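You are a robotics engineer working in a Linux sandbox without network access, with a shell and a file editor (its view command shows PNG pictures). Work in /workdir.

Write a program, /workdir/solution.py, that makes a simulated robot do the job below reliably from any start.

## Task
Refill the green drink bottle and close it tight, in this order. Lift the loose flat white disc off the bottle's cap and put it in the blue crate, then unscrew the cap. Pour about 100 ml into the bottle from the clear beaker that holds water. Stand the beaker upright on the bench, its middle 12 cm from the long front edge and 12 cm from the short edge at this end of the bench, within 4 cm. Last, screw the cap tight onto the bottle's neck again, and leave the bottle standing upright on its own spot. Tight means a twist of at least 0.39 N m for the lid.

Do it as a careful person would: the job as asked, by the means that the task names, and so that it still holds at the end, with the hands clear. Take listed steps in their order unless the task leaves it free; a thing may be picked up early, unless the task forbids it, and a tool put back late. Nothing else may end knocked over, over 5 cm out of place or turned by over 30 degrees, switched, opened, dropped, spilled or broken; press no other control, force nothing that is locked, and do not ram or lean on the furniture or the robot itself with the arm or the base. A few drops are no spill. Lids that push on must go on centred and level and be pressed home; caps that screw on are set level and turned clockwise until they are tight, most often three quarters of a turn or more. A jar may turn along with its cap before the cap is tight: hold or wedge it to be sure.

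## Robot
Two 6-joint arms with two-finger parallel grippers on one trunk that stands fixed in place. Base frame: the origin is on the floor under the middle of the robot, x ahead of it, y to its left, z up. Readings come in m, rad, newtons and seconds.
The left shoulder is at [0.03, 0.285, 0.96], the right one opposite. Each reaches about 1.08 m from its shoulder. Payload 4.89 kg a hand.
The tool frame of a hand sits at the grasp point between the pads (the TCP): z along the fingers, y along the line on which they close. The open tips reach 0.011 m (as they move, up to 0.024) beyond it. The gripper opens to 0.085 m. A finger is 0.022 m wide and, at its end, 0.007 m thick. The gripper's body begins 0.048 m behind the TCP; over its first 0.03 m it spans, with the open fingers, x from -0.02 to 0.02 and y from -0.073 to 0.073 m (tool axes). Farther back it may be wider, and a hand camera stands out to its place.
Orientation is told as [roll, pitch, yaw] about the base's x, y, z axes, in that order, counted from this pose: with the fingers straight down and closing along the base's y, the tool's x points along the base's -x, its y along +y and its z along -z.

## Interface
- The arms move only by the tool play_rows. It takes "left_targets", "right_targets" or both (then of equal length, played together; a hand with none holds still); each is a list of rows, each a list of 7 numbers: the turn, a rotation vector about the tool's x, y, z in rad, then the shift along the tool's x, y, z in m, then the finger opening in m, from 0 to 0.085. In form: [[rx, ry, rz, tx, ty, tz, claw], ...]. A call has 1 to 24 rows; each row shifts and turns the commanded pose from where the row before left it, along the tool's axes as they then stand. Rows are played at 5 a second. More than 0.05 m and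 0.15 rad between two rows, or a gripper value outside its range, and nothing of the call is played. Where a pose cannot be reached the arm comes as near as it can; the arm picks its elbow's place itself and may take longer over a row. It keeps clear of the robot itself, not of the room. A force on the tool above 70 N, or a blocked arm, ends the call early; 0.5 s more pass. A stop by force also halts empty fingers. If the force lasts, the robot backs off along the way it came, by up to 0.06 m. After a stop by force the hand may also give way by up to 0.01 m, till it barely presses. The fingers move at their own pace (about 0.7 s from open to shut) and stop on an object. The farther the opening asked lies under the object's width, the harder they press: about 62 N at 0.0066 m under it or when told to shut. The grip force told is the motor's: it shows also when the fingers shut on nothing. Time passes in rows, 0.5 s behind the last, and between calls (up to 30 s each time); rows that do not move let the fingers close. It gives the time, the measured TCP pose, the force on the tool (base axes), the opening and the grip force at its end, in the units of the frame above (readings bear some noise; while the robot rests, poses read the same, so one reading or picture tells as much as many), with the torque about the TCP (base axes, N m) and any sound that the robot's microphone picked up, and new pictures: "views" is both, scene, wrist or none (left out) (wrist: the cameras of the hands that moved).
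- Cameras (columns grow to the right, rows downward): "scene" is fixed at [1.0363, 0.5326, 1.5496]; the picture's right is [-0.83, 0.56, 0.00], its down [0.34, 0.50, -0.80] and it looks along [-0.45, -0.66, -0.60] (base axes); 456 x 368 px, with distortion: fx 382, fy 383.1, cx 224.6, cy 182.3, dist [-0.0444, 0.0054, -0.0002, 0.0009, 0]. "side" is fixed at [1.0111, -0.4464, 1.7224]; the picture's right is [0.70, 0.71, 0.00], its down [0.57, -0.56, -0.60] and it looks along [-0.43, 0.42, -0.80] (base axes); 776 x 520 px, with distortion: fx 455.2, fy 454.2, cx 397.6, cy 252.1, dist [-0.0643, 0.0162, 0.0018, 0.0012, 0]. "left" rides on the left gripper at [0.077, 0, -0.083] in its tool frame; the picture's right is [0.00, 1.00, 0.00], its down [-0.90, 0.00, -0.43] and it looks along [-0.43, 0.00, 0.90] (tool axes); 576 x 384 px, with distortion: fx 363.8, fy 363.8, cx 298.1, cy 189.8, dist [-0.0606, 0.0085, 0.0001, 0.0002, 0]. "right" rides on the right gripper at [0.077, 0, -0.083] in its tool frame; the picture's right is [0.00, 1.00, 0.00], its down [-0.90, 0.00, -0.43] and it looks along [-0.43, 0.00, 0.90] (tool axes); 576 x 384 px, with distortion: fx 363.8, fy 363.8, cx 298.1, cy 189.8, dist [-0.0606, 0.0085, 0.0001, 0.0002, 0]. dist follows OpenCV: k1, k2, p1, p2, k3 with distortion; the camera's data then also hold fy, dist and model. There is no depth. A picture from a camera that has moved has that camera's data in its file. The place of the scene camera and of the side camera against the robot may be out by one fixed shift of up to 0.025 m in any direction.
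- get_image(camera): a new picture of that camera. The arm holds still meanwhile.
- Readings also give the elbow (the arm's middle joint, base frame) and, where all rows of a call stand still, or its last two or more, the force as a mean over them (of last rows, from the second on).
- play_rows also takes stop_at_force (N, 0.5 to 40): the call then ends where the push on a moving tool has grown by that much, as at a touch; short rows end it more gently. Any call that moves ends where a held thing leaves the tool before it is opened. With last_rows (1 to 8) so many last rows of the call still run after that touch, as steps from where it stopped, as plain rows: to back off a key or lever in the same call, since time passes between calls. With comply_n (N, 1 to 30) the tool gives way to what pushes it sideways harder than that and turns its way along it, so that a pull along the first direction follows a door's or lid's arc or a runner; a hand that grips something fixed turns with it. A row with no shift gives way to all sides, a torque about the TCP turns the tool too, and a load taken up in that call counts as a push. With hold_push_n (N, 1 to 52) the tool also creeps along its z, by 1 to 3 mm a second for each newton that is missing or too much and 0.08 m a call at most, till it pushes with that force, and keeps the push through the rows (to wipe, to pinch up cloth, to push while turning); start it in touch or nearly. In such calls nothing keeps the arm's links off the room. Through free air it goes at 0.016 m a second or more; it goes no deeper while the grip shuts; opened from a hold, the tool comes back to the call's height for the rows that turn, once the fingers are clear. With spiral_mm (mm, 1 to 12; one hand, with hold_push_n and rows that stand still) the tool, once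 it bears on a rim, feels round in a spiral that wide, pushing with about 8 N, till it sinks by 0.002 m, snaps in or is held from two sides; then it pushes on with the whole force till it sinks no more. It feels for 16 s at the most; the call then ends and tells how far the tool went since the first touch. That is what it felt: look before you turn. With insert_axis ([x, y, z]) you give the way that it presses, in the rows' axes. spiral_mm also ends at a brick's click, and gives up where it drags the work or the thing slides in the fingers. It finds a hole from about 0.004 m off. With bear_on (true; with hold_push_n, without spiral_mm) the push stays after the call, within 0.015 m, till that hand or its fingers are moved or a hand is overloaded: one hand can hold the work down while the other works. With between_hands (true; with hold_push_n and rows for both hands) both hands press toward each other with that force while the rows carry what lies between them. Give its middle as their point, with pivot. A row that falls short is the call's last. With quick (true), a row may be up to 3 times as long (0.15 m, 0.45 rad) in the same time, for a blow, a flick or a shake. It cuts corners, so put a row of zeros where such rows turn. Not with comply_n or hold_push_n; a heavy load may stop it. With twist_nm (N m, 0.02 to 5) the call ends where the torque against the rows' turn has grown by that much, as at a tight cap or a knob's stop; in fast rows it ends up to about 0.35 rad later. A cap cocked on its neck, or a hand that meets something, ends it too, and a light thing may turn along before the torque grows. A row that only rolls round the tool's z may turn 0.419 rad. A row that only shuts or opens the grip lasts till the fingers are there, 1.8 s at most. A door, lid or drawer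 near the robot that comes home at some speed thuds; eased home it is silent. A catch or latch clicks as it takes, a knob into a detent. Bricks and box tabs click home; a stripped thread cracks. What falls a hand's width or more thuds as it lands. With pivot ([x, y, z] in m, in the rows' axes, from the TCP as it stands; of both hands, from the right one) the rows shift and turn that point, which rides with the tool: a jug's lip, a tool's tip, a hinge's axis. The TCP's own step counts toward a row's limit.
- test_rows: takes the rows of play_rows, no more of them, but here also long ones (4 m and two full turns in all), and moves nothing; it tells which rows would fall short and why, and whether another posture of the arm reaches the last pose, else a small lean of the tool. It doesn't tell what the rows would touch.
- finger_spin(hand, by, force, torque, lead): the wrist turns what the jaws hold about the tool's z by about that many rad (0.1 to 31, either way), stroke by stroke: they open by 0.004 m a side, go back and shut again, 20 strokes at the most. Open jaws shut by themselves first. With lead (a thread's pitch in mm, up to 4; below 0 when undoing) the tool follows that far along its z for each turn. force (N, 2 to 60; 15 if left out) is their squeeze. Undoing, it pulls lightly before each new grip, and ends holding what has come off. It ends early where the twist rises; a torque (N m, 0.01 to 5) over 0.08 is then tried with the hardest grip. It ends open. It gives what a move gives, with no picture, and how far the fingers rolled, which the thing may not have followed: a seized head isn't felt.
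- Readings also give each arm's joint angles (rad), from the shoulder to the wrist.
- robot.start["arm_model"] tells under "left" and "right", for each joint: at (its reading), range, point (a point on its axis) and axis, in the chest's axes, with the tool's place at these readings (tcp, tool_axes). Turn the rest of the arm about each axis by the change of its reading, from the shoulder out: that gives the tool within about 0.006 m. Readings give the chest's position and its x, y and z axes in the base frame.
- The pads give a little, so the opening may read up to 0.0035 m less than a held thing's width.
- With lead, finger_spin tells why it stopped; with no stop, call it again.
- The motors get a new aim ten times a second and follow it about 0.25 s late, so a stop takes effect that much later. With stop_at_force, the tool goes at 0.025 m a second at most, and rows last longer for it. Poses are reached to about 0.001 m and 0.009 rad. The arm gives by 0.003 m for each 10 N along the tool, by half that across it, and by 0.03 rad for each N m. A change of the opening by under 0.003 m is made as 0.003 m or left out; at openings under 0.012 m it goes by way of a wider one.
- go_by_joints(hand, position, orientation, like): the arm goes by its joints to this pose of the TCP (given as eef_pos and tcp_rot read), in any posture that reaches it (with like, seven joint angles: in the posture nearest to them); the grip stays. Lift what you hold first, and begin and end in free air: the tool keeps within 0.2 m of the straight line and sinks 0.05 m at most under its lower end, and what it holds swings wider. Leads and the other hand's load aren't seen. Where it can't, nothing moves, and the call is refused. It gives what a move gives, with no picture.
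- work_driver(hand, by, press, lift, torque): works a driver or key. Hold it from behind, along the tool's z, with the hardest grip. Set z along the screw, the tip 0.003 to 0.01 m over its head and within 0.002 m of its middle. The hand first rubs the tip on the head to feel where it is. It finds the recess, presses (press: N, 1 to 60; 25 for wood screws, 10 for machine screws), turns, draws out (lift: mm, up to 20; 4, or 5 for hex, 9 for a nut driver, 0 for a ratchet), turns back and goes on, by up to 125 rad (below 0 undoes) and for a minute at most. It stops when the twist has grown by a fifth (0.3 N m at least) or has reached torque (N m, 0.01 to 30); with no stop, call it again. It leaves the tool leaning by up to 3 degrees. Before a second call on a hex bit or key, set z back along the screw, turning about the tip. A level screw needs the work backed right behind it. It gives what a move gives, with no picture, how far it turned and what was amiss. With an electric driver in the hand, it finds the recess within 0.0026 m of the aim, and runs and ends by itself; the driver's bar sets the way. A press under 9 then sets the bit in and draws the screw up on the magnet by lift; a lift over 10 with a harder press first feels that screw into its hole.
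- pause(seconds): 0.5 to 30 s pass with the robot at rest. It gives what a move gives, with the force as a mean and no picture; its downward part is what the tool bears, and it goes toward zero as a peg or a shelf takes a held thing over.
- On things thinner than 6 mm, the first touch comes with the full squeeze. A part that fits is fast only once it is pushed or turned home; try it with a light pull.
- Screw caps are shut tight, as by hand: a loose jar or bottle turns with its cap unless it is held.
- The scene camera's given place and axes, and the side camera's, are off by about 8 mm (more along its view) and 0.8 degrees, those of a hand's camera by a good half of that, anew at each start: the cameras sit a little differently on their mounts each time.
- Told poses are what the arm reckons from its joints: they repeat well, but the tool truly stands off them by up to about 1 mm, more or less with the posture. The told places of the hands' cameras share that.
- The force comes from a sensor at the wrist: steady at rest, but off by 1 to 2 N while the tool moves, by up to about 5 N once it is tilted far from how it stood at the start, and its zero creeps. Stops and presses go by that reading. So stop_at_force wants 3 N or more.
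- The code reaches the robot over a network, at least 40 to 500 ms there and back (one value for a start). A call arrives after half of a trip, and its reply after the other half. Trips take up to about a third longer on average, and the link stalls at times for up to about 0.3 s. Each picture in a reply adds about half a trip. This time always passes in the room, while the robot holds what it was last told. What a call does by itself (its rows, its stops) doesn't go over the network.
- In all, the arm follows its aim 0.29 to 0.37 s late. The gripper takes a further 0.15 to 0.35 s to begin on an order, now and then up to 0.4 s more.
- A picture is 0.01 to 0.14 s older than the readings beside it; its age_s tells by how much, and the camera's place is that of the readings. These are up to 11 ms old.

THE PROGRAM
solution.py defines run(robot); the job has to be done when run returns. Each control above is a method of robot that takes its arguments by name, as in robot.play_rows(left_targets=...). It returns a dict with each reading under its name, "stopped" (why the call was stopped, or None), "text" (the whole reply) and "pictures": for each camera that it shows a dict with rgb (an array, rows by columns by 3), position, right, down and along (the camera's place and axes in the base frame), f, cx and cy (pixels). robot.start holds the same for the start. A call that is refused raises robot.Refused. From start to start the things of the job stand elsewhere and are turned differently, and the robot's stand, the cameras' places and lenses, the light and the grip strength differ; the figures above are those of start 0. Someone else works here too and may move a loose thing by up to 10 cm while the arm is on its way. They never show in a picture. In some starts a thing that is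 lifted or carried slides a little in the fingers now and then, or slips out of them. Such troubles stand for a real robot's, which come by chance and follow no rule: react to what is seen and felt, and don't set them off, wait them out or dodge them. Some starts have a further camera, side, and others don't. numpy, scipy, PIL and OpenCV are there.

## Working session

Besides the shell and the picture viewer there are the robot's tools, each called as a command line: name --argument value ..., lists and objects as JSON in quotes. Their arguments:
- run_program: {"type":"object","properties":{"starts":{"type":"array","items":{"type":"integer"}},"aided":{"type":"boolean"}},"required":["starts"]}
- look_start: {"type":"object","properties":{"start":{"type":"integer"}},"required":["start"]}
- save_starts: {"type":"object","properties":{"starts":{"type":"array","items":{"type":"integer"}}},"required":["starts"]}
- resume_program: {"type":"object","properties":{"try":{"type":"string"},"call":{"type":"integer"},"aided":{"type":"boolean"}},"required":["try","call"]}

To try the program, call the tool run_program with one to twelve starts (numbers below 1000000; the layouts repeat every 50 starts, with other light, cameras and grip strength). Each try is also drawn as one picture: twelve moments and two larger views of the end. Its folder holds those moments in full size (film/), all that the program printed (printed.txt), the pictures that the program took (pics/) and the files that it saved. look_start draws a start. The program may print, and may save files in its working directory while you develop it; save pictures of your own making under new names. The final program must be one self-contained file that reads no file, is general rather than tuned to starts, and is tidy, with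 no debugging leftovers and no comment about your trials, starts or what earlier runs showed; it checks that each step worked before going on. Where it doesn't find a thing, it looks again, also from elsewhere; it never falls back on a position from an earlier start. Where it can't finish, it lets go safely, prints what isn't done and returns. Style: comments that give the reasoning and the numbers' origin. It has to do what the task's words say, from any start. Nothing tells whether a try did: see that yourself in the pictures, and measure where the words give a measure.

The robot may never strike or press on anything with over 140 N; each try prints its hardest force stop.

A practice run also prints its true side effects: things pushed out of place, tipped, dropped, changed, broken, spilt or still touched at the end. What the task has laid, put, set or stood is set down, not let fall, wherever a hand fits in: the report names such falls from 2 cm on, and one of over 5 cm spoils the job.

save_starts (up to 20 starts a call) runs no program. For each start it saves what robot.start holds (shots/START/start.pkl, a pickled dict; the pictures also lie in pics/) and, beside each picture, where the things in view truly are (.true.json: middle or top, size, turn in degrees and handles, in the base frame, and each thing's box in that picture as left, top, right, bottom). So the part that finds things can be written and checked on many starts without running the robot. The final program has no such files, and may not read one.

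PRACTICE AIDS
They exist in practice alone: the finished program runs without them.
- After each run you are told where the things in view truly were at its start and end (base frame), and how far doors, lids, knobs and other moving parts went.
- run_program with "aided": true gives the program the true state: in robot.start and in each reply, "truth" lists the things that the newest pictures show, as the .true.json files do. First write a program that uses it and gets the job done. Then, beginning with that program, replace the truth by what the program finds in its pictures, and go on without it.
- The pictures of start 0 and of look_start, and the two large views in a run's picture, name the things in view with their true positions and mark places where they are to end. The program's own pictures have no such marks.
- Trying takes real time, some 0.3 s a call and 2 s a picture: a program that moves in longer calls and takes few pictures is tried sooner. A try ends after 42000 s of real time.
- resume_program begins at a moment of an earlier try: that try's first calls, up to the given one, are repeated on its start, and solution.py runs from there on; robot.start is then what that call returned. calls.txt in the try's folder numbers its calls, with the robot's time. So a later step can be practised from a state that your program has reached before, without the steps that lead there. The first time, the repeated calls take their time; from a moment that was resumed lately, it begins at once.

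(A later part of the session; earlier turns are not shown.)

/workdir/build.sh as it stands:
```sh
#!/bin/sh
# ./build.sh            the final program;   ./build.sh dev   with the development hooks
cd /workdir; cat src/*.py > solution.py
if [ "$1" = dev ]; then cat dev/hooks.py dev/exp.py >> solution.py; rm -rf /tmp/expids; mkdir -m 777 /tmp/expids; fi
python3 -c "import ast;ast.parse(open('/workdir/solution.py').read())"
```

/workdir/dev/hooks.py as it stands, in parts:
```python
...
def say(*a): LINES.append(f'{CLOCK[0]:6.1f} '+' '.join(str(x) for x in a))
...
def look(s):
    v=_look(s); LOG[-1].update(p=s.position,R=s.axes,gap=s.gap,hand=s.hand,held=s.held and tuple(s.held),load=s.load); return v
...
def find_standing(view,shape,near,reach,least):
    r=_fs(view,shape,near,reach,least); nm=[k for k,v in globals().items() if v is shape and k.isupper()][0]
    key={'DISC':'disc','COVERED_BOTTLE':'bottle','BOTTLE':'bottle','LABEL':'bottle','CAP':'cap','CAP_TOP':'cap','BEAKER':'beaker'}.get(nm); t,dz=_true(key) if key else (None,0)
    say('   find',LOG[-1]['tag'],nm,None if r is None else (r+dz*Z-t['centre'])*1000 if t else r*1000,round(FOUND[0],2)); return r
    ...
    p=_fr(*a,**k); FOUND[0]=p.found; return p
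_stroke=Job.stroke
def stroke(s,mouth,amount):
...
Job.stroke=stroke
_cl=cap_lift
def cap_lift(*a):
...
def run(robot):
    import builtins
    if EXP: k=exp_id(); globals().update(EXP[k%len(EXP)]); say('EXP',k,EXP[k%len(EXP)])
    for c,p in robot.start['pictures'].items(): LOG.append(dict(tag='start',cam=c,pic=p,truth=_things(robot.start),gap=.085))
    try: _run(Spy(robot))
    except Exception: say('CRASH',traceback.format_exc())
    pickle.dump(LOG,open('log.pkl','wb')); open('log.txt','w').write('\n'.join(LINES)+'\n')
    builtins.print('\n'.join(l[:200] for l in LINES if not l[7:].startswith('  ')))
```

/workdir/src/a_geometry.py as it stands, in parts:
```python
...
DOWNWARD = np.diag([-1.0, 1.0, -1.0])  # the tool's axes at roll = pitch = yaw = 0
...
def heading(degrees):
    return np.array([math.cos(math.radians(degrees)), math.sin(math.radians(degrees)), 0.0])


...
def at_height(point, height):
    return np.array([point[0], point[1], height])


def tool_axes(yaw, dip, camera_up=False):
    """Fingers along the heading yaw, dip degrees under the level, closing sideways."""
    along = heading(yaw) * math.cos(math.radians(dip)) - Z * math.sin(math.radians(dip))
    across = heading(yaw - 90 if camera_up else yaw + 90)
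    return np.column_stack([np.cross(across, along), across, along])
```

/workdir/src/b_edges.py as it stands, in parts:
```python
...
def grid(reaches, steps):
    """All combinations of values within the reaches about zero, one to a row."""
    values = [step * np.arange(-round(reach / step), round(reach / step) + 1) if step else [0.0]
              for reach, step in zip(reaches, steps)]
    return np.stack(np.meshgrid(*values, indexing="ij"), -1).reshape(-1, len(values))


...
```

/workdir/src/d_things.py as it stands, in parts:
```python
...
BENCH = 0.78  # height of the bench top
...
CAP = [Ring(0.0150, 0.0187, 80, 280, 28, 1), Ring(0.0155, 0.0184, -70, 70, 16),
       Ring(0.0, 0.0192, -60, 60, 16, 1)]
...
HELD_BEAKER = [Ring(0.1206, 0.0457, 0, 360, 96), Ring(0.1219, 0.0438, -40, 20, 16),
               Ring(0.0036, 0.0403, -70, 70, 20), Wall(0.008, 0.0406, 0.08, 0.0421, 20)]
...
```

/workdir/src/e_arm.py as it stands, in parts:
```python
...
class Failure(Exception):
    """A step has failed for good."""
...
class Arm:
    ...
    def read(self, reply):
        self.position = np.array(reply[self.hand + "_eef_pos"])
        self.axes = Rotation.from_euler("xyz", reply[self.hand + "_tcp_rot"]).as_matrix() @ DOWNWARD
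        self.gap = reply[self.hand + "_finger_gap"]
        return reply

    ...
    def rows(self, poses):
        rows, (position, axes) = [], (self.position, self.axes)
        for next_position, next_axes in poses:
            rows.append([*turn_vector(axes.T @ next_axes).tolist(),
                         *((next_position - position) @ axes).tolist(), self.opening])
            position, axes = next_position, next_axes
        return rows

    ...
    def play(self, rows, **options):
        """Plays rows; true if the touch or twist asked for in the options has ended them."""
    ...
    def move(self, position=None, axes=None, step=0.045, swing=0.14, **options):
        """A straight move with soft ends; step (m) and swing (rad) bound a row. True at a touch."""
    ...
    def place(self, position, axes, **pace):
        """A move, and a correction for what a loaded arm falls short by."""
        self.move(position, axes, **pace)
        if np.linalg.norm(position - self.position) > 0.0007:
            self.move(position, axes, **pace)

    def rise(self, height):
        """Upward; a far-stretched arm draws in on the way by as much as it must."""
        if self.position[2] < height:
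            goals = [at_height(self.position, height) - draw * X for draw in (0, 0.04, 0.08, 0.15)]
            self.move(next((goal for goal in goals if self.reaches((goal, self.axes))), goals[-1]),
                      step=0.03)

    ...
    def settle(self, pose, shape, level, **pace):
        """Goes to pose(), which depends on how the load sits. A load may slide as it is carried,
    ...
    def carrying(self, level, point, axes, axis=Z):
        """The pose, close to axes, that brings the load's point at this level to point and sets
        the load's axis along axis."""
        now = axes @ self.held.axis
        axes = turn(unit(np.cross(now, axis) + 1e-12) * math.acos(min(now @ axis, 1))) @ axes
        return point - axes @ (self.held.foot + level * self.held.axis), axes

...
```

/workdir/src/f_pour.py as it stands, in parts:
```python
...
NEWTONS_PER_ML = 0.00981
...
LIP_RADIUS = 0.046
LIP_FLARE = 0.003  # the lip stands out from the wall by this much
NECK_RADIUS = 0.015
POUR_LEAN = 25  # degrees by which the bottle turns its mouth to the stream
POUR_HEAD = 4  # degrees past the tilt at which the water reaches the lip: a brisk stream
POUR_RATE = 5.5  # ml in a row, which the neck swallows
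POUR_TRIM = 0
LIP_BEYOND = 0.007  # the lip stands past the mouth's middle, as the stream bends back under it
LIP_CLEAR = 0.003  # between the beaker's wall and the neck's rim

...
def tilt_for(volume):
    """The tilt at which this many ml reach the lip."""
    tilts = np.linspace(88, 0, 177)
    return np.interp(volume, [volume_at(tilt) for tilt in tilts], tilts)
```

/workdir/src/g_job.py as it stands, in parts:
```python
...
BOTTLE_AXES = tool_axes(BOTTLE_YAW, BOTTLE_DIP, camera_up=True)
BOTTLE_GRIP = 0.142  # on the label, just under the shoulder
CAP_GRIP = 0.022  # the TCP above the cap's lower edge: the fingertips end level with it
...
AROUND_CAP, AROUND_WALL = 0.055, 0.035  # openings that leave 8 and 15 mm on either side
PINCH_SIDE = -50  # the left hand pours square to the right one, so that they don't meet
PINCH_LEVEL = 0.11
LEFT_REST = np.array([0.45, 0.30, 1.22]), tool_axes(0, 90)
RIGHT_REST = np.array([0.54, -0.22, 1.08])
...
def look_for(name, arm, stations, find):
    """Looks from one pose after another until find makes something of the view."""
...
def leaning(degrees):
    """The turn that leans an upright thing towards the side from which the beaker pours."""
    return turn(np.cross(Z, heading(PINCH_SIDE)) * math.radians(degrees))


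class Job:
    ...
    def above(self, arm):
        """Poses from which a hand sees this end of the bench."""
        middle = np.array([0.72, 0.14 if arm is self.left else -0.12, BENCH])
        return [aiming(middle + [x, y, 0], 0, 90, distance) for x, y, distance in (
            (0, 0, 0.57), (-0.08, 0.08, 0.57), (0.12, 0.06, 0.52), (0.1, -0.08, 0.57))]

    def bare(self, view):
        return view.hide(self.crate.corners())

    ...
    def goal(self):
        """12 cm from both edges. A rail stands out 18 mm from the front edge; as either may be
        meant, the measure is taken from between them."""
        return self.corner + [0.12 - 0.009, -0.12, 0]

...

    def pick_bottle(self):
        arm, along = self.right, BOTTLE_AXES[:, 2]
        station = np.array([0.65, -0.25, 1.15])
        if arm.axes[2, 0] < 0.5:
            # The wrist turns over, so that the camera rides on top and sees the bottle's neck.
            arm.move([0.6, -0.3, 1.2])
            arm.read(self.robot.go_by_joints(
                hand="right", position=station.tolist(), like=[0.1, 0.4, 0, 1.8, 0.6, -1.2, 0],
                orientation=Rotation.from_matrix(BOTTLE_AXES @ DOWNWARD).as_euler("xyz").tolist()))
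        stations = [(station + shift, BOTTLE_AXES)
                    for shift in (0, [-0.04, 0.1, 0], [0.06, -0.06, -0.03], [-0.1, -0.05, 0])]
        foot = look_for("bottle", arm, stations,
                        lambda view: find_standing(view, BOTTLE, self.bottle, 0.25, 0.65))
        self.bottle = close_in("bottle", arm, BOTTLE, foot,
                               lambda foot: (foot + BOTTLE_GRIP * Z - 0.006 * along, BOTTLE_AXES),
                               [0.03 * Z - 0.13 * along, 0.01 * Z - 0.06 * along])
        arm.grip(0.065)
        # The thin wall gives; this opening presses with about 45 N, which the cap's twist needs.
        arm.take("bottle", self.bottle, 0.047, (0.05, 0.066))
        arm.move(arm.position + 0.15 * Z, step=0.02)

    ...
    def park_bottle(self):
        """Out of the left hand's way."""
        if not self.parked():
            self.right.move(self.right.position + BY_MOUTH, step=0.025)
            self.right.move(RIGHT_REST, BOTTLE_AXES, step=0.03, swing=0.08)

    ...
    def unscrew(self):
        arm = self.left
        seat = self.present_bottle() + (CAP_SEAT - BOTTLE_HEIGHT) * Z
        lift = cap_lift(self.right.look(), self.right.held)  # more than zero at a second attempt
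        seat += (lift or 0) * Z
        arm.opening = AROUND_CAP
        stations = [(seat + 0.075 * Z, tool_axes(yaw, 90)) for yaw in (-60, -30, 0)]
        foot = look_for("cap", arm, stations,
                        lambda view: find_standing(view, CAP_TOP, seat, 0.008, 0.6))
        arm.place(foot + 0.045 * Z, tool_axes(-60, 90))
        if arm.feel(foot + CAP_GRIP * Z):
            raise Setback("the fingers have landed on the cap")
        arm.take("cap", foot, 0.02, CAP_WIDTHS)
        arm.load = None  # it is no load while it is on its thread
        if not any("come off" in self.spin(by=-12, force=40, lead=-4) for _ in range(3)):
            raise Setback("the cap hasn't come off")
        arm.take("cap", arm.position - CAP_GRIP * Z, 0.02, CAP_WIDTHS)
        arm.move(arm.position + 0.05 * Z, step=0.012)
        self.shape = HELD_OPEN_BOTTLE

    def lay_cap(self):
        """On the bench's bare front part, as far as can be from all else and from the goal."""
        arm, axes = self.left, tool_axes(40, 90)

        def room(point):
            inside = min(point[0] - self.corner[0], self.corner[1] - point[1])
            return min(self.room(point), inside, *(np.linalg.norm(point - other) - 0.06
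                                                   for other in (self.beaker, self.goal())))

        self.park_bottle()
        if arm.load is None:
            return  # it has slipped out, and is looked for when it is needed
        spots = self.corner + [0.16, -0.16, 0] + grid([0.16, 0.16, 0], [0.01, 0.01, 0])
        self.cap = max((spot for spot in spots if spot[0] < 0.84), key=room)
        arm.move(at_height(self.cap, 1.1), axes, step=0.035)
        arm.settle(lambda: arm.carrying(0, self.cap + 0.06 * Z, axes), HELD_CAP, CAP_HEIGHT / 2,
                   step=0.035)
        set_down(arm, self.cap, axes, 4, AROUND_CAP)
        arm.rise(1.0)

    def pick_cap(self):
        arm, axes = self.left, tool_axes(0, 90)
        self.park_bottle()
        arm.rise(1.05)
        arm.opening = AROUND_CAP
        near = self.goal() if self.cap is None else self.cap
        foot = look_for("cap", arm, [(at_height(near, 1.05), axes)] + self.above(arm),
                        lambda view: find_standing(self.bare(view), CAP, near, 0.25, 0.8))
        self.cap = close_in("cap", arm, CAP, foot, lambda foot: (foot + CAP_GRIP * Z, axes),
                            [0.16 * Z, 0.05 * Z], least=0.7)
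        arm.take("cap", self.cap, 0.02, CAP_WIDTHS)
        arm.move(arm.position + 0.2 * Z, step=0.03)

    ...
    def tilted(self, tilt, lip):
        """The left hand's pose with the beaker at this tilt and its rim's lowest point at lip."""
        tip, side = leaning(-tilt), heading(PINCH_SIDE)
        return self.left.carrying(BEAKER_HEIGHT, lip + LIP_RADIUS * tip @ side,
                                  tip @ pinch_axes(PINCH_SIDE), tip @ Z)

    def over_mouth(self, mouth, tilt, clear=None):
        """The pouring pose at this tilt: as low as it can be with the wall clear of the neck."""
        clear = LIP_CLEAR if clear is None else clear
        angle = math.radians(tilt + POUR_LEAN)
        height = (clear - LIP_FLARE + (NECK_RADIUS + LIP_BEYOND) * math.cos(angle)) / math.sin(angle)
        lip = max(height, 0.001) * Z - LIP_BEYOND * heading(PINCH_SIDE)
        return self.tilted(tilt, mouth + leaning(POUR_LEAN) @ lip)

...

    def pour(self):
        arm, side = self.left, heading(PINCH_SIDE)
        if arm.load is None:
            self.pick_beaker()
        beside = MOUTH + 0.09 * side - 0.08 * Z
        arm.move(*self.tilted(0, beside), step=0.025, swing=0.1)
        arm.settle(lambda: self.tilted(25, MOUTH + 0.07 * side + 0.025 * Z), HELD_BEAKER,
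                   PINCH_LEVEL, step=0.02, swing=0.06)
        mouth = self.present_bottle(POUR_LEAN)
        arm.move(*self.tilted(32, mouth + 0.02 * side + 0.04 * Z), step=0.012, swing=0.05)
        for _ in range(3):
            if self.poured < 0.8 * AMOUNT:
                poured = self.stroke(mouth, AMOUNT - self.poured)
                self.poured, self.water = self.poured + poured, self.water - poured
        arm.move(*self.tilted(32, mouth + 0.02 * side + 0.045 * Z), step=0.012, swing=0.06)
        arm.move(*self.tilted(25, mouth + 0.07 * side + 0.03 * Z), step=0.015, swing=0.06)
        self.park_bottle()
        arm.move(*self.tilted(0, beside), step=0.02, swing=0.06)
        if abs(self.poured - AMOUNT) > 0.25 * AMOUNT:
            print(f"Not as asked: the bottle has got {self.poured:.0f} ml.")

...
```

```bash
cd /workdir && python3 - <<'E'
p='src/g_job.py'; s=open(p).read()
a=s.index('    def pick_bottle(self):'); b=s.index('        stations = [(station + shift, BOTTLE_AXES)')
s=s[:a]+'''    def turn_wrist_over(self, station):
        """So the camera rides on top of the hand, clear of the crate, and sees the bottle's neck."""
        angles = Rotation.from_matrix(BOTTLE_AXES @ DOWNWARD).as_euler("xyz")
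        for yaw, dip in ((0, 90), (35, 90), (35, 60), (15, 75)):
            self.right.move([0.6, -0.3, 1.2], tool_axes(yaw, dip))
            try:
                return self.right.read(self.robot.go_by_joints(
                    hand="right", position=station.tolist(), orientation=angles.tolist(),
                    like=WRIST_OVER))
            except self.robot.Refused:
                continue
        raise Failure("the right wrist finds no way to turn over")

    def pick_bottle(self):
        arm, along = self.right, BOTTLE_AXES[:, 2]
        station = np.array([0.65, -0.25, 1.15])
        if arm.axes[2, 0] < 0.5:
            self.turn_wrist_over(station)
'''+s[b:]
s=s.replace('''BOTTLE_GRIP = 0.142''','''WRIST_OVER = [0.1, 0.4, 0, 1.8, 0.6, -1.2, 0]  # a posture for that, with the wrist's bend reversed
BOTTLE_GRIP = 0.142''')
s=s.replace('''LEFT_REST = ''','''LEFT_SHOULDER = np.array([0.03, 0.285, BENCH])  # seen from above
LEFT_REACH = 0.76  # from there, with the fingers down, up to the height of the beaker's lift
# The outline of a hand with its fingers down: the camera, the knuckles, the back and the fingers.
HAND_OUTLINE = np.array([(x, way * y, 0) for way in (1, -1) for x, y in (
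    (0.1, 0.03), (0.02, 0.07), (-0.02, 0.07), (-0.045, 0.01), (0, 0.02))])
LEFT_REST = ''')
a=s.index('    def lay_cap(self):'); b=s.index('        arm.settle(lambda: arm.carrying(0, self.cap + 0.06')
s=s[:a]+'''    def roomiest(self, spots):
        """The spot and the axes at which a hand at the bench top is farthest from all else."""
        def room(choice):
            spot, axes = choice
            outline = spot + HAND_OUTLINE @ axes.T
            to_beaker = min(np.linalg.norm(outline - foot, axis=1).min() - LIP_RADIUS
                            for foot in (self.beaker, self.goal()))
            to_edge = min(spot[0] - self.corner[0], self.corner[1] - spot[1]) - 0.02
            return min(to_beaker, *map(self.room, outline), to_edge if len(spots) > 1 else 1)

        all_axes = [tool_axes(yaw, 90) for yaw in (30, 0, 60, -30, 90, -60, 120)]
        return max(((spot, axes) for spot in spots for axes in all_axes), key=room)

    def lay_cap(self):
        """On the bench's bare front part, out of the way of the beaker and of its goal."""
        arm = self.left
        self.park_bottle()
        if arm.load is None:
            return  # it has slipped out, and is looked for when it is needed
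        spots = self.corner + [0.2, -0.2, 0] + grid([0.16, 0.16, 0], [0.02, 0.02, 0])
        self.cap, axes = self.roomiest([spot for spot in spots if self.room(spot) > 0.05
                                        and np.linalg.norm(spot - LEFT_SHOULDER) < LEFT_REACH])
        arm.move(at_height(self.cap, 1.08), axes, step=0.035)
'''+s[b:]
s=s.replace('''        arm, axes = self.left, tool_axes(0, 90)
        self.park_bottle()
        arm.rise(1.05)
        arm.opening = AROUND_CAP
        near = self.goal() if self.cap is None else self.cap
        foot = look_for("cap", arm, [(at_height(near, 1.05), axes)] + self.above(arm),
                        lambda view: find_standing(self.bare(view), CAP, near, 0.25, 0.8))
''','''        arm = self.left
        self.park_bottle()
        arm.rise(1.05)
        arm.opening = AROUND_CAP
        near, axes = self.roomiest([self.goal() if self.cap is None else self.cap])
        foot = look_for("cap", arm, [(at_height(near, 1.05), axes)] + self.above(arm),
                        lambda view: find_standing(self.bare(view), CAP, near, 0.25, 0.8))
        foot, axes = self.roomiest([foot])
''')
a=s.index('    def over_mouth('); b=s.index('    def pour(self):')
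s=s[:a]+'''    def over_mouth(self, mouth, tilt, above=0, late=0):
        """The pouring pose at this tilt; the wall stays clear of the neck's near rim."""
        angle, beyond = math.radians(tilt + POUR_LEAN), LIP_BEYOND + late
        height = (LIP_CLEAR - LIP_FLARE + (NECK_RADIUS + beyond) * math.cos(angle)) / math.sin(angle)
        lip = (max(height, LIP_HEIGHT) + above) * Z - beyond * heading(PINCH_SIDE)
        return self.tilted(tilt, mouth + leaning(POUR_LEAN) @ lip)

    def stroke(self, mouth, amount):
        """Pours about so many ml in one go; gives what the right wrist has felt arrive."""
        arm = self.left
        first, last = tilt_for(self.water), tilt_for(self.water - amount)
        ready = first - 6
        arm.settle(lambda: self.over_mouth(mouth, ready - 3, 0.009), HELD_BEAKER, PINCH_LEVEL,
                   step=0.008, swing=0.05)
        arm.place(*self.over_mouth(mouth, ready), step=0.006, swing=0.04)
        before = self.right.weight()
        flow = np.linspace(first, last + POUR_TRIM, 1 + round(amount / POUR_RATE)) + POUR_HEAD
        # A quick turn back cuts the stream; the lip stays over the mouth for the last drops.
        back = np.maximum(flow[-1] - np.array([8, 15, 21, 27]), ready)
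        poses = [self.over_mouth(mouth, tilt) for tilt in [(ready + flow[0]) / 2, *flow]]
        poses += [self.over_mouth(mouth, tilt, late=LIP_LATE * k) for tilt, k in zip(back, (1, 1, 0.5, 0))]
        arm.play(arm.rows(poses[:24]))
        return (self.right.weight() - before) / NEWTONS_PER_ML

'''+s[b:]
open(p,'w').write(s)
p='src/f_pour.py'; s=open(p).read()
s=s.replace("POUR_RATE = 5.5","POUR_RATE = 5.6").replace("LIP_CLEAR = ","LIP_HEIGHT = 0.001\nLIP_LATE = 0\nLIP_CLEAR = ")
open(p,'w').write(s)

p='dev/hooks.py'; s=open(p).read()
a=s.index('_stroke=Job.stroke'); b=s.index('_cl=cap_lift')
s=s[:a]+'''W=[]; STROKES=0
class Done(Exception): pass
def weight(s):
    F=[]
    for k in range(3 if STROKES else 1):
        r=s.read(s.robot.pause(seconds=1.5)); F.append([-r['right_mean force'][2]/.00981,-r['left_mean force'][2]/.00981])
    W.append(np.array(F)); return W[-1][:,0].mean()*.00981
Arm.weight=weight
_stroke=Job.stroke
def stroke(s,mouth,amount):
    for k in range(STROKES or 1):
        w=s.water; r=_stroke(s,mouth,amount); lost=W[-2][:,1].mean()-W[-1][:,1].mean()
        say('POURED',round(r,1),'of',round(amount),'lost',round(lost,1),'SPILL',round(lost-r,1),'water',round(w),'onset',round(tilt_for(w),1)); say('   weights',W[-2].T.round(0).tolist(),W[-1].T.round(0).tolist())
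        s.right.look()
        if STROKES: s.water-=lost
    if STROKES:
        s.left.move(*s.tilted(32, mouth + 0.02 * heading(PINCH_SIDE) + 0.045 * Z), step=0.012, swing=0.06); raise Done()
    return r
Job.stroke=stroke
_pb=Job.pick_beaker
def pick_beaker(s):
    _pb(s)
    if STROKES:
        f=np.mean([s.robot.pause(seconds=1)['left_mean force'][2] for k in range(2)]); say('BEAKER gross',round((F0[0]-f)/.00981),'water',round(s.water),'tare',round((F0[0]-f)/.00981-s.water))
Job.pick_beaker=pick_beaker
F0=[0]; _ci=close_in
def close_in(name,arm,*a,**k):
    r=_ci(name,arm,*a,**k)
    if STROKES and name=='beaker': F0[0]=np.mean([arm.robot.pause(seconds=1)['left_mean force'][2] for k in range(2)])
    return r
'''+s[b:]
s=s.replace("    except Exception: say('CRASH'","    except Done: pass\n    except Exception: say('CRASH'")
open(p,'w').write(s)
E
cat > dev/exp.py <<'E'
STROKES=2
def C(lean,beyond,height,head,rate,trim,late=0): return dict(POUR_LEAN=lean,LIP_BEYOND=beyond/1000,LIP_HEIGHT=height/1000,POUR_HEAD=head,POUR_RATE=rate,POUR_TRIM=trim,LIP_LATE=late/1000)
EXP=[C(25,7,1,4,5.6,-1),C(25,3,1,4,5.6,-1),C(12,5,6,4,5.6,-1),C(12,5,6,6,9,-2.5),C(0,5,6,5,7,-2),C(25,4,8,5,7,-2)]
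E
./build.sh dev
```

```text
(no output)
```

run_program --starts '[4,9,11,13,14,15,16,17,18,20,21,22]' --aided true

```text
start 4: the program ran to its end; ended at 252 s after 124 calls; force stops 0; side effects: spilled 7 ml or g; drink was pushed out of place; drink is still touched; water jug is still touched; something was spilt; picture: runs/023_start4/film.png
truly, at the start (base frame, m): plastic lid middle [0.96, -0.064, 1.014], turned -90.0 degrees; sample crate middle [0.732, -0.109, 0.83], turned 11.0 degrees; drink bottle middle [0.96, -0.064, 0.892], turned -35.0 degrees; beaker middle [0.898, 0.252, 0.841], turned 12.0 degrees; lab bench middle [1.027, -1.565, 0.39], turned -90.0 degrees
truly, at the end (base frame, m): plastic lid middle [0.772, -0.161, 0.789], turned -103.0 degrees; sample crate middle [0.732, -0.109, 0.83], turned 11.0 degrees; drink bottle middle [0.549, 0.136, 1.047], turned -36.0 degrees; beaker middle [0.638, 0.03, 1.168], turned 55.0 degrees; lab bench middle [1.027, -1.565, 0.39], turned -90.0 degrees; sample bag middle [0.665, -0.04, 0.848], turned 101.0 degrees; sample bag middle [0.652, -0.048, 0.845], turned 101.0 degrees; sample bag middle [0.686, -0.029, 0.841], turned 101.0 degrees; sample bag middle [0.701, -0.039, 0.845], turned 101.0 degrees; sample bag middle [0.735, -0.019, 0.841], turned 101.0 degrees; sample bag middle [0.724, -0.028, 0.837], turned 101.0 degrees; sample bag middle [0.767, -0.024, 0.831], turned 101.0 degrees; lid middle [0.779, 0.275, 0.788], turned -33.0 degrees
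   0.0 EXP 0 {'POUR_LEAN': 25, 'LIP_BEYOND': 0.007, 'LIP_HEIGHT': 0.001, 'POUR_HEAD': 4, 'POUR_RATE': 5.6, 'POUR_TRIM': -1, 'LIP_LATE': 0.0}
 184.5 BEAKER gross 531 water 339 tare 191
 226.7 POURED 103.0 of 100 lost 76.1 SPILL -26.8 water 339 onset 51.0
 249.0 POURED 86.0 of 100 lost 46.2 SPILL -39.8 water 263 onset 58.5

start 9: the program ran to its end; ended at 162 s after 81 calls; force stops 0; side effects: drink/cap is still touched; picture: runs/023_start9/film.png
truly, at the start (base frame, m): plastic lid middle [0.91, -0.115, 1.014], turned -90.0 degrees; sample crate middle [0.671, -0.221, 0.83], turned -99.0 degrees; drink bottle middle [0.91, -0.115, 0.892], turned -35.0 degrees; beaker middle [0.623, -0.007, 0.841], turned -180.0 degrees; lab bench middle [0.977, -1.615, 0.39], turned -90.0 degrees
truly, at the end (base frame, m): plastic lid middle [0.615, -0.185, 0.789], turned -36.0 degrees; sample crate middle [0.671, -0.221, 0.83], turned -99.0 degrees; drink bottle middle [0.91, -0.115, 0.892], turned -39.0 degrees; beaker middle [0.623, -0.007, 0.841], turned -180.0 degrees; lab bench middle [0.977, -1.615, 0.39], turned -90.0 degrees; lid middle [0.618, 0.117, 1.179], turned 5.0 degrees; sample bag middle [0.748, -0.216, 0.845], turned -9.0 degrees; sample bag middle [0.759, -0.182, 0.848], turned -9.0 degrees; sample bag middle [0.754, -0.253, 0.842], turned -9.0 degrees; sample bag middle [0.762, -0.205, 0.841], turned -9.0 degrees; sample bag middle [0.75, -0.241, 0.837], turned -9.0 degrees; sample bag middle [0.755, -0.167, 0.845], turned -9.0 degrees; sample bag middle [0.739, -0.274, 0.836], turned -9.0 degrees; silica gel packet middle [0.854, -0.412, 0.783], turned -84.0 degrees; test order form middle [0.774, -0.46, 0.78], its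 own corners [[0.743, -0.564, 0.78], [0.862, -0.523, 0.78], [0.804, -0.357, 0.78], [0.686, -0.397, 0.78]], 100% lying open; lid middle [1.052, -0.297, 0.86], turned -90.0 degrees
   0.0 EXP 8 {'POUR_LEAN': 12, 'LIP_BEYOND': 0.005, 'LIP_HEIGHT': 0.006, 'POUR_HEAD': 4, 'POUR_RATE': 5.6, 'POUR_TRIM': -1, 'LIP_LATE': 0.0}
 135.1 Trying again: the left arm can't reach [0.8 0.1 1.1].
 136.4 Trying again: the left arm can't reach [0.8 0.1 1.1].
 137.6 Trying again: the left arm can't reach [0.8 0.1 1.1].
 138.8 Stopped: the left arm can't reach [0.8 0.1 1.1].
 138.8 Not done: unscrew the cap; pour the water; stand the beaker at its goal; screw the cap tight; stand the bottle on its spot.
 140.0 While letting go: the left arm can't reach [0.8 0.1 1.1].

start 11: the program ran to its end; ended at 240 s after 121 calls; force stops 0; side effects: drink was pushed out of place; drink is still touched; water jug is still touched; picture: runs/023_start11/film.png
truly, at the start (base frame, m): plastic lid middle [0.91, -0.065, 1.014], turned -90.0 degrees; sample crate middle [0.671, -0.171, 0.83], turned -99.0 degrees; drink bottle middle [0.91, -0.065, 0.892], turned -35.0 degrees; beaker middle [0.659, 0.269, 0.841], turned -147.0 degrees; lab bench middle [0.977, -1.565, 0.39], turned -90.0 degrees
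truly, at the end (base frame, m): plastic lid middle [0.618, -0.136, 0.789], turned -36.0 degrees; sample crate middle [0.671, -0.171, 0.83], turned -99.0 degrees; drink bottle middle [0.566, 0.118, 1.04], turned -39.0 degrees; beaker middle [0.64, 0.03, 1.167], turned -140.0 degrees; lab bench middle [0.977, -1.565, 0.39], turned -90.0 degrees; lid middle [0.749, 0.077, 0.788], turned -124.0 degrees; sample bag middle [0.755, -0.117, 0.845], turned -9.0 degrees; sample bag middle [0.759, -0.132, 0.848], turned -9.0 degrees; drinking glass middle [0.889, 0.121, 0.838], turned -90.0 degrees; sample bag middle [0.748, -0.166, 0.845], turned -9.0 degrees; sample bag middle [0.762, -0.155, 0.841], turned -9.0 degrees; sample bag middle [0.75, -0.191, 0.837], turned -9.0 degrees; sample bag middle [0.754, -0.203, 0.842], turned -9.0 degrees
   0.0 EXP 9 {'POUR_LEAN': 12, 'LIP_BEYOND': 0.005, 'LIP_HEIGHT': 0.006, 'POUR_HEAD': 6, 'POUR_RATE': 9, 'POUR_TRIM': -2.5, 'LIP_LATE': 0.0}
 176.6 BEAKER gross 462 water 307 tare 155
 216.6 POURED 117.2 of 100 lost 98.2 SPILL -19.0 water 307 onset 54.4
 236.7 POURED 92.1 of 100 lost 180.1 SPILL 88.0 water 209 onset 63.2

start 13: the program ran to its end; ended at 164 s after 77 calls; force stops 0; side effects: drink/cap is still touched; picture: runs/023_start13/film.png
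truly, at the start (base frame, m): plastic lid middle [0.91, -0.064, 1.014], turned -90.0 degrees; sample crate middle [0.648, -0.117, 0.83], turned -98.0 degrees; drink bottle middle [0.91, -0.064, 0.892], turned -35.0 degrees; beaker middle [0.638, 0.102, 0.841], turned -84.0 degrees; lab bench middle [0.977, -1.565, 0.39], turned -90.0 degrees
truly, at the end (base frame, m): plastic lid middle [0.594, -0.083, 0.789], turned -33.0 degrees; sample crate middle [0.648, -0.117, 0.83], turned -98.0 degrees; drink bottle middle [0.912, -0.065, 0.892], turned -38.0 degrees; beaker middle [0.638, 0.102, 0.841], turned -84.0 degrees; lab bench middle [0.977, -1.565, 0.39], turned -90.0 degrees; lid middle [0.624, 0.139, 1.178], turned 8.0 degrees; sample bag middle [0.732, -0.148, 0.842], turned -8.0 degrees; sample bag middle [0.725, -0.111, 0.845], turned -8.0 degrees; sample bag middle [0.717, -0.168, 0.836], turned -8.0 degrees; sample bag middle [0.727, -0.135, 0.837], turned -8.0 degrees; sample bag middle [0.738, -0.099, 0.841], turned -8.0 degrees; sample bag middle [0.735, -0.076, 0.848], turned -8.0 degrees; sample bag middle [0.731, -0.061, 0.845], turned -8.0 degrees; silica gel packet middle [0.854, -0.362, 0.783], turned -84.0 degrees; test order form middle [0.774, -0.41, 0.78], its own corners [[0.744, -0.514, 0.78], [0.862, -0.473, 0.78], [0.804, -0.306, 0.78], [0.686, -0.347, 0.78]], 100% lying open; lid middle [1.052, -0.247, 0.86], turned -90.0 degrees
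   0.0 EXP 10 {'POUR_LEAN': 0, 'LIP_BEYOND': 0.005, 'LIP_HEIGHT': 0.006, 'POUR_HEAD': 5, 'POUR_RATE': 7, 'POUR_TRIM': -2, 'LIP_LATE': 0.0}
 139.2 Trying again: the left arm can't reach [0.8 0.2 1.1].
 140.5 Trying again: the left arm can't reach [0.8 0.2 1.1].
 141.8 Trying again: the left arm can't reach [0.8 0.2 1.1].
 143.0 Stopped: the left arm can't reach [0.8 0.2 1.1].
 143.0 Not done: unscrew the cap; pour the water; stand the beaker at its goal; screw the cap tight; stand the bottle on its spot.
 144.3 While letting go: the left arm can't reach [0.8 0.2 1.1].

start 14: the program ran to its end; ended at 196 s after 84 calls; force stops 0; side effects: drink/cap is still touched; picture: runs/023_start14/film.png
truly, at the start (base frame, m): plastic lid middle [0.86, -0.015, 1.014], turned -90.0 degrees; sample crate middle [0.66, -0.103, 0.83], turned -180.0 degrees; drink bottle middle [0.86, -0.015, 0.892], turned -35.0 degrees; beaker middle [0.703, 0.122, 0.841], turned 115.0 degrees; lab bench middle [0.927, -1.515, 0.39], turned -90.0 degrees
truly, at the end (base frame, m): plastic lid middle [0.687, -0.045, 0.789], turned -113.0 degrees; sample crate middle [0.66, -0.103, 0.83], turned -180.0 degrees; drink bottle middle [0.858, -0.016, 0.892], turned -36.0 degrees; beaker middle [0.703, 0.122, 0.841], turned 115.0 degrees; lab bench middle [0.927, -1.515, 0.39], turned -90.0 degrees; lid middle [0.616, 0.147, 1.178], turned 9.0 degrees; sample bag middle [0.713, -0.184, 0.848], turned -90.0 degrees; sample bag middle [0.677, -0.178, 0.845], turned -90.0 degrees; sample bag middle [0.727, -0.178, 0.845], turned -90.0 degrees; sample bag middle [0.69, -0.19, 0.841], turned -90.0 degrees; sample bag middle [0.641, -0.19, 0.842], turned -90.0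 degrees; sample bag middle [0.653, -0.184, 0.837], turned -90.0 degrees; sample bag middle [0.619, -0.178, 0.836], turned -90.0 degrees; silica gel packet middle [0.804, -0.312, 0.783], turned -84.0 degrees; test order form middle [0.724, -0.36, 0.78], its own corners [[0.693, -0.464, 0.78], [0.812, -0.423, 0.78], [0.754, -0.257, 0.78], [0.636, -0.297, 0.78]], 100% lying open; lid middle [1.002, -0.197, 0.86], turned -90.0 degrees
truly, parts that move: left gas strut turns from -40 (shut) to 25 (open) degrees: -0 at the start, -0 to -0 on the way, -0 at the end; left strut rod slides from -10 (shut) to 135 (open) mm: 0.2 at the start, 0.2 to 0.2 on the way, 0.2 at the end
   0.0 EXP 11 {'POUR_LEAN': 25, 'LIP_BEYOND': 0.004, 'LIP_HEIGHT': 0.008, 'POUR_HEAD': 5, 'POUR_RATE': 7, 'POUR_TRIM': -2, 'LIP_LATE': 0.0}
 166.2 Trying again: the left arm can't reach [0.8 0.3 1.1].
 167.9 Trying again: the left arm can't reach [0.8 0.3 1.1].
 169.5 Trying again: the left arm can't reach [0.8 0.3 1.1].
 171.1 Stopped: the left arm can't reach [0.8 0.3 1.1].
 171.1 Not done: unscrew the cap; pour the water; stand the beaker at its goal; screw the cap tight; stand the bottle on its spot.
 172.6 While letting go: the left arm can't reach [0.8 0.3 1.1].

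start 15: the program ran to its end; ended at 285 s after 128 calls; force stops 0; side effects: drink was pushed out of place; drink is still touched; water jug is still touched; picture: runs/023_start15/film.png
truly, at the start (base frame, m): plastic lid middle [0.96, -0.015, 1.014], turned -90.0 degrees; sample crate middle [0.65, -0.077, 0.83], turned 177.0 degrees; drink bottle middle [0.96, -0.015, 0.892], turned -35.0 degrees; beaker middle [0.787, 0.314, 0.841], turned 101.0 degrees; lab bench middle [1.027, -1.515, 0.39], turned -90.0 degrees
truly, at the end (base frame, m): plastic lid middle [0.683, -0.021, 0.789], turned -117.0 degrees; sample crate middle [0.65, -0.077, 0.83], turned 177.0 degrees; drink bottle middle [0.549, 0.137, 1.049], turned -38.0 degrees; beaker middle [0.639, 0.03, 1.168], turned 90.0 degrees; lab bench middle [1.027, -1.515, 0.39], turned -90.0 degrees; lid middle [0.781, 0.184, 0.788], turned -34.0 degrees; sample bag middle [0.597, -0.15, 0.831], turned -93.0 degrees; sample bag middle [0.663, -0.153, 0.845], turned -93.0 degrees; sample bag middle [0.627, -0.163, 0.842], turned -93.0 degrees; sample bag middle [0.639, -0.158, 0.837], turned -93.0 degrees; sample bag middle [0.676, -0.165, 0.841], turned -93.0 degrees; sample bag middle [0.699, -0.16, 0.848], turned -93.0 degrees; sample bag middle [0.713, -0.155, 0.845], turned -93.0 degrees
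   0.0 EXP 5 {'POUR_LEAN': 25, 'LIP_BEYOND': 0.004, 'LIP_HEIGHT': 0.008, 'POUR_HEAD': 5, 'POUR_RATE': 7, 'POUR_TRIM': -2, 'LIP_LATE': 0.0}
 209.1 BEAKER gross 403 water 344 tare 58
 257.7 POURED 65.9 of 100 lost 26.5 SPILL -39.4 water 344 onset 50.4
 281.8 POURED -4.4 of 100 lost 61.5 SPILL 65.9 water 318 onset 53.4

start 16: the program ran to its end; ended at 191 s after 83 calls; force stops 0; side effects: drink/cap is still touched; picture: runs/023_start16/film.png
truly, at the start (base frame, m): plastic lid middle [0.86, -0.015, 1.014], turned -90.0 degrees; sample crate middle [0.618, 0.01, 0.83], turned -84.0 degrees; drink bottle middle [0.86, -0.015, 0.892], turned -35.0 degrees; beaker middle [0.657, 0.313, 0.841], turned 168.0 degrees; lab bench middle [0.927, -1.515, 0.39], turned -90.0 degrees
truly, at the end (base frame, m): plastic lid middle [0.558, 0.033, 0.789], turned -18.0 degrees; sample crate middle [0.618, 0.01, 0.83], turned -84.0 degrees; drink bottle middle [0.861, -0.013, 0.892], turned -36.0 degrees; beaker middle [0.657, 0.313, 0.841], turned 168.0 degrees; lab bench middle [0.927, -1.515, 0.39], turned -90.0 degrees; lid middle [0.623, 0.147, 1.178], turned 9.0 degrees; sample bag middle [0.697, -0.024, 0.836], turned 6.0 degrees; sample bag middle [0.706, 0.0, 0.842], turned 6.0 degrees; sample bag middle [0.699, 0.011, 0.837], turned 6.0 degrees; sample bag middle [0.691, 0.034, 0.845], turned 6.0 degrees; sample bag middle [0.702, 0.048, 0.841], turned 6.0 degrees; sample bag middle [0.693, 0.07, 0.848], turned 6.0 degrees; sample bag middle [0.686, 0.084, 0.845], turned 6.0 degrees; silica gel packet middle [0.804, -0.312, 0.783], turned -84.0 degrees; test order form middle [0.724, -0.36, 0.78], its own corners [[0.693, -0.464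, 0.78], [0.812, -0.423, 0.78], [0.754, -0.257, 0.78], [0.636, -0.297, 0.78]], 100% lying open; lid middle [1.002, -0.197, 0.86], turned -90.0 degrees
truly, parts that move: left gas strut turns from -40 (shut) to 25 (open) degrees: -0 at the start, -0 to -0 on the way, -0 at the end; left strut rod slides from -10 (shut) to 135 (open) mm: 0.2 at the start, 0.2 to 0.2 on the way, 0.2 at the end
   0.0 EXP 4 {'POUR_LEAN': 0, 'LIP_BEYOND': 0.005, 'LIP_HEIGHT': 0.006, 'POUR_HEAD': 5, 'POUR_RATE': 7, 'POUR_TRIM': -2, 'LIP_LATE': 0.0}
 161.8 Trying again: the left arm can't reach [0.8 0.3 1.1].
 163.3 Trying again: the left arm can't reach [0.8 0.3 1.1].
 164.7 Trying again: the left arm can't reach [0.8 0.3 1.1].
 166.1 Stopped: the left arm can't reach [0.8 0.3 1.1].
 166.1 Not done: unscrew the cap; pour the water; stand the beaker at its goal; screw the cap tight; stand the bottle on its spot.
 167.6 While letting go: the left arm can't reach [0.8 0.3 1.1].

start 17: the program ran to its end; ended at 286 s after 134 calls; force stops 0; side effects: drink was pushed out of place; drink is still touched; water jug is still touched; picture: runs/023_start17/film.png
truly, at the start (base frame, m): plastic lid middle [0.91, -0.015, 1.014], turned -90.0 degrees; sample crate middle [0.647, -0.024, 0.83], turned 0.0 degrees; drink bottle middle [0.91, -0.015, 0.892], turned -35.0 degrees; beaker middle [0.901, 0.291, 0.841], turned -75.0 degrees; lab bench middle [0.977, -1.515, 0.39], turned -90.0 degrees
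truly, at the end (base frame, m): plastic lid middle [0.672, -0.081, 0.789], turned -116.0 degrees; sample crate middle [0.647, -0.024, 0.83], turned 0.0 degrees; drink bottle middle [0.565, 0.118, 1.041], turned -36.0 degrees; beaker middle [0.64, 0.031, 1.167], turned 18.0 degrees; lab bench middle [0.977, -1.515, 0.39], turned -90.0 degrees; sample bag middle [0.594, 0.057, 0.848], turned 90.0 degrees; sample bag middle [0.58, 0.05, 0.845], turned 90.0 degrees; sample bag middle [0.617, 0.063, 0.841], turned 90.0 degrees; sample bag middle [0.63, 0.051, 0.845], turned 90.0 degrees; sample bag middle [0.654, 0.057, 0.837], turned 90.0 degrees; sample bag middle [0.674, 0.063, 0.837], turned 90.0 degrees; sample bag middle [0.697, 0.05, 0.833], turned 90.0 degrees; lid middle [0.767, 0.306, 0.788], turned 176.0 degrees; drinking glass middle [0.889, 0.171, 0.838], turned -90.0 degrees
truly, parts that move: left gas strut turns from -40 (shut) to 25 (open) degrees: -0 at the start, -0 to -0 on the way, -0 at the end
   0.0 EXP 2 {'POUR_LEAN': 12, 'LIP_BEYOND': 0.005, 'LIP_HEIGHT': 0.006, 'POUR_HEAD': 4, 'POUR_RATE': 5.6, 'POUR_TRIM': -1, 'LIP_LATE': 0.0}
 208.2 BEAKER gross 423 water 308 tare 115
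 256.7 POURED 99.2 of 100 lost 106.0 SPILL 6.8 water 308 onset 54.4
 282.4 POURED 100.9 of 100 lost 64.9 SPILL -36.0 water 202 onset 63.9

start 18: the program ran to its end; ended at 290 s after 143 calls; force stops 0; side effects: drink was pushed out of place; drink is still touched; water jug is still touched; picture: runs/023_start18/film.png
truly, at the start (base frame, m): plastic lid middle [0.91, -0.065, 1.014], turned -90.0 degrees; sample crate middle [0.642, -0.088, 0.83], turned 40.0 degrees; drink bottle middle [0.91, -0.065, 0.892], turned -35.0 degrees; beaker middle [0.875, 0.269, 0.841], turned 64.0 degrees; lab bench middle [0.977, -1.565, 0.39], turned -90.0 degrees; sample bag middle [0.543, -0.073, 0.845], turned 130.0 degrees; sample bag middle [0.55, -0.06, 0.848], turned 130.0 degrees
truly, at the end (base frame, m): plastic lid middle [0.7, -0.113, 0.789], turned -74.0 degrees; sample crate middle [0.642, -0.088, 0.83], turned 40.0 degrees; drink bottle middle [0.565, 0.118, 1.039], turned -37.0 degrees; beaker middle [0.637, 0.03, 1.168], turned 90.0 degrees; lab bench middle [0.977, -1.565, 0.39], turned -90.0 degrees; sample bag middle [0.601, -0.009, 0.842], turned 130.0 degrees; sample bag middle [0.626, -0.004, 0.836], turned 130.0 degrees; sample bag middle [0.595, -0.022, 0.837], turned 130.0 degrees; sample bag middle [0.581, -0.041, 0.845], turned 130.0 degrees; sample bag middle [0.563, -0.041, 0.841], turned 130.0 degrees; sample bag middle [0.55, -0.06, 0.848], turned 130.0 degrees; sample bag middle [0.543, -0.073, 0.845], turned 130.0 degrees; lid middle [0.749, 0.137, 0.788], turned -34.0 degrees; drinking glass middle [0.889, 0.121, 0.838], turned -90.0 degrees
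   0.0 EXP 3 {'POUR_LEAN': 12, 'LIP_BEYOND': 0.005, 'LIP_HEIGHT': 0.006, 'POUR_HEAD': 6, 'POUR_RATE': 9, 'POUR_TRIM': -2.5, 'LIP_LATE': 0.0}
 182.3 Trying again: the water isn't seen in the beaker.
 222.3 BEAKER gross 374 water 331 tare 43
 264.1 POURED 99.2 of 100 lost 107.0 SPILL 7.8 water 331 onset 51.9
 286.2 POURED 101.6 of 100 lost 145.4 SPILL 43.8 water 224 onset 61.9

start 20: the program ran to its end; ended at 249 s after 123 calls; force stops 0; side effects: drink was pushed out of place; drink is still touched; water jug is still touched; picture: runs/023_start20/film.png
truly, at the start (base frame, m): plastic lid middle [0.96, -0.015, 1.014], turned -90.0 degrees; sample crate middle [0.677, -0.118, 0.83], turned -99.0 degrees; drink bottle middle [0.96, -0.015, 0.892], turned -35.0 degrees; beaker middle [0.742, 0.312, 0.841], turned 73.0 degrees; lab bench middle [1.027, -1.515, 0.39], turned -90.0 degrees
truly, at the end (base frame, m): plastic lid middle [0.624, -0.078, 0.789], turned -35.0 degrees; sample crate middle [0.677, -0.118, 0.83], turned -99.0 degrees; drink bottle middle [0.551, 0.137, 1.048], turned -37.0 degrees; beaker middle [0.641, 0.032, 1.166], turned 71.0 degrees; lab bench middle [1.027, -1.515, 0.39], turned -90.0 degrees; lid middle [0.776, 0.146, 0.788], turned -33.0 degrees; sample bag middle [0.762, -0.064, 0.845], turned -9.0 degrees; sample bag middle [0.765, -0.079, 0.848], turned -9.0 degrees; sample bag middle [0.754, -0.114, 0.845], turned -9.0 degrees; sample bag middle [0.768, -0.103, 0.841], turned -9.0 degrees; sample bag middle [0.756, -0.138, 0.837], turned -9.0 degrees; sample bag middle [0.76, -0.151, 0.842], turned -9.0 degrees; sample bag middle [0.744, -0.171, 0.836], turned -9.0 degrees
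   0.0 EXP 1 {'POUR_LEAN': 25, 'LIP_BEYOND': 0.003, 'LIP_HEIGHT': 0.001, 'POUR_HEAD': 4, 'POUR_RATE': 5.6, 'POUR_TRIM': -1, 'LIP_LATE': 0.0}
 178.2 BEAKER gross 378 water 264 tare 113
 217.9 POURED 103.3 of 100 lost 126.7 SPILL 23.4 water 264 onset 58.4
 245.4 POURED 114.5 of 100 lost 113.8 SPILL -0.7 water 138 onset 70.0

start 21: the program ran to its end; ended at 252 s after 121 calls; force stops 0; side effects: drink was pushed out of place; drink is still touched; water jug is still touched; picture: runs/023_start21/film.png
truly, at the start (base frame, m): plastic lid middle [0.96, -0.115, 1.014], turned -90.0 degrees; sample crate middle [0.74, -0.092, 0.83], turned 8.0 degrees; drink bottle middle [0.96, -0.115, 0.892], turned -35.0 degrees; beaker middle [0.749, 0.194, 0.841], turned -159.0 degrees; lab bench middle [1.027, -1.615, 0.39], turned -90.0 degrees
truly, at the end (base frame, m): plastic lid middle [0.777, -0.145, 0.789], turned -106.0 degrees; sample crate middle [0.74, -0.092, 0.83], turned 8.0 degrees; drink bottle middle [0.549, 0.137, 1.048], turned -36.0 degrees; beaker middle [0.638, 0.031, 1.168], turned -156.0 degrees; lab bench middle [1.027, -1.615, 0.39], turned -90.0 degrees; sample bag middle [0.677, -0.019, 0.848], turned 98.0 degrees; sample bag middle [0.664, -0.027, 0.845], turned 98.0 degrees; lid middle [0.597, 0.228, 0.788], turned 177.0 degrees; sample bag middle [0.699, -0.01, 0.841], turned 98.0 degrees; sample bag middle [0.714, -0.02, 0.845], turned 98.0 degrees; sample bag middle [0.736, -0.011, 0.837], turned 98.0 degrees; sample bag middle [0.747, -0.003, 0.842], turned 98.0 degrees; sample bag middle [0.771, -0.012, 0.836], turned 98.0 degrees
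   0.0 EXP 7 {'POUR_LEAN': 25, 'LIP_BEYOND': 0.003, 'LIP_HEIGHT': 0.001, 'POUR_HEAD': 4, 'POUR_RATE': 5.6, 'POUR_TRIM': -1, 'LIP_LATE': 0.0}
 184.6 BEAKER gross 353 water 260 tare 93
 226.3 POURED 73.7 of 100 lost 98.5 SPILL 24.8 water 260 onset 58.8
 248.8 POURED 91.7 of 100 lost 86.0 SPILL -5.8 water 161 onset 67.7

start 22: the program ran to its end; ended at 121 s after 75 calls; force stops 0; side effects: none; picture: runs/023_start22/film.png
truly, at the start (base frame, m): plastic lid middle [0.96, -0.015, 1.014], turned -90.0 degrees; sample crate middle [0.656, -0.071, 0.83], turned -11.0 degrees; drink bottle middle [0.96, -0.015, 0.892], turned -35.0 degrees; beaker middle [0.793, 0.322, 0.841], turned -25.0 degrees; lab bench middle [1.027, -1.515, 0.39], turned -90.0 degrees
truly, at the end (base frame, m): plastic lid middle [0.675, -0.131, 0.789], turned -128.0 degrees; sample crate middle [0.656, -0.071, 0.83], turned -11.0 degrees; drink bottle middle [0.962, -0.009, 0.892], turned -40.0 degrees; beaker middle [0.793, 0.322, 0.841], turned -25.0 degrees; lab bench middle [1.027, -1.515, 0.39], turned -90.0 degrees; lid middle [0.962, -0.009, 1.0], turned -40.0 degrees; sample bag middle [0.711, -0.005, 0.836], turned 79.0 degrees; sample bag middle [0.691, 0.011, 0.842], turned 79.0 degrees; sample bag middle [0.678, 0.007, 0.837], turned 79.0 degrees; sample bag middle [0.654, 0.006, 0.845], turned 79.0 degrees; sample bag middle [0.643, 0.02, 0.841], turned 79.0 degrees; sample bag middle [0.62, 0.018, 0.848], turned 79.0 degrees; sample bag middle [0.605, 0.015, 0.845], turned 79.0 degrees; silica gel packet middle [0.904, -0.312, 0.783], turned -84.0 degrees; test order form middle [0.824, -0.36, 0.78], its own corners [[0.793, -0.464, 0.78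], [0.912, -0.423, 0.78], [0.854, -0.257, 0.78], [0.736, -0.297, 0.78]], 100% lying open; lid middle [1.102, -0.197, 0.86], turned -90.0 degrees
truly, parts that move: left gas strut turns from -40 (shut) to 25 (open) degrees: -0 at the start, -0 to -0 on the way, -0 at the end
   0.0 EXP 6 {'POUR_LEAN': 25, 'LIP_BEYOND': 0.007, 'LIP_HEIGHT': 0.001, 'POUR_HEAD': 4, 'POUR_RATE': 5.6, 'POUR_TRIM': -1, 'LIP_LATE': 0.0}
  78.3 Trying again: the right arm can't reach [ 1.  -0.   1.1].
  90.8 Stopped: the bottle is nowhere to be seen.
  90.8 Not done: unscrew the cap; pour the water; stand the beaker at its goal; screw the cap tight; stand the bottle on its spot.
```

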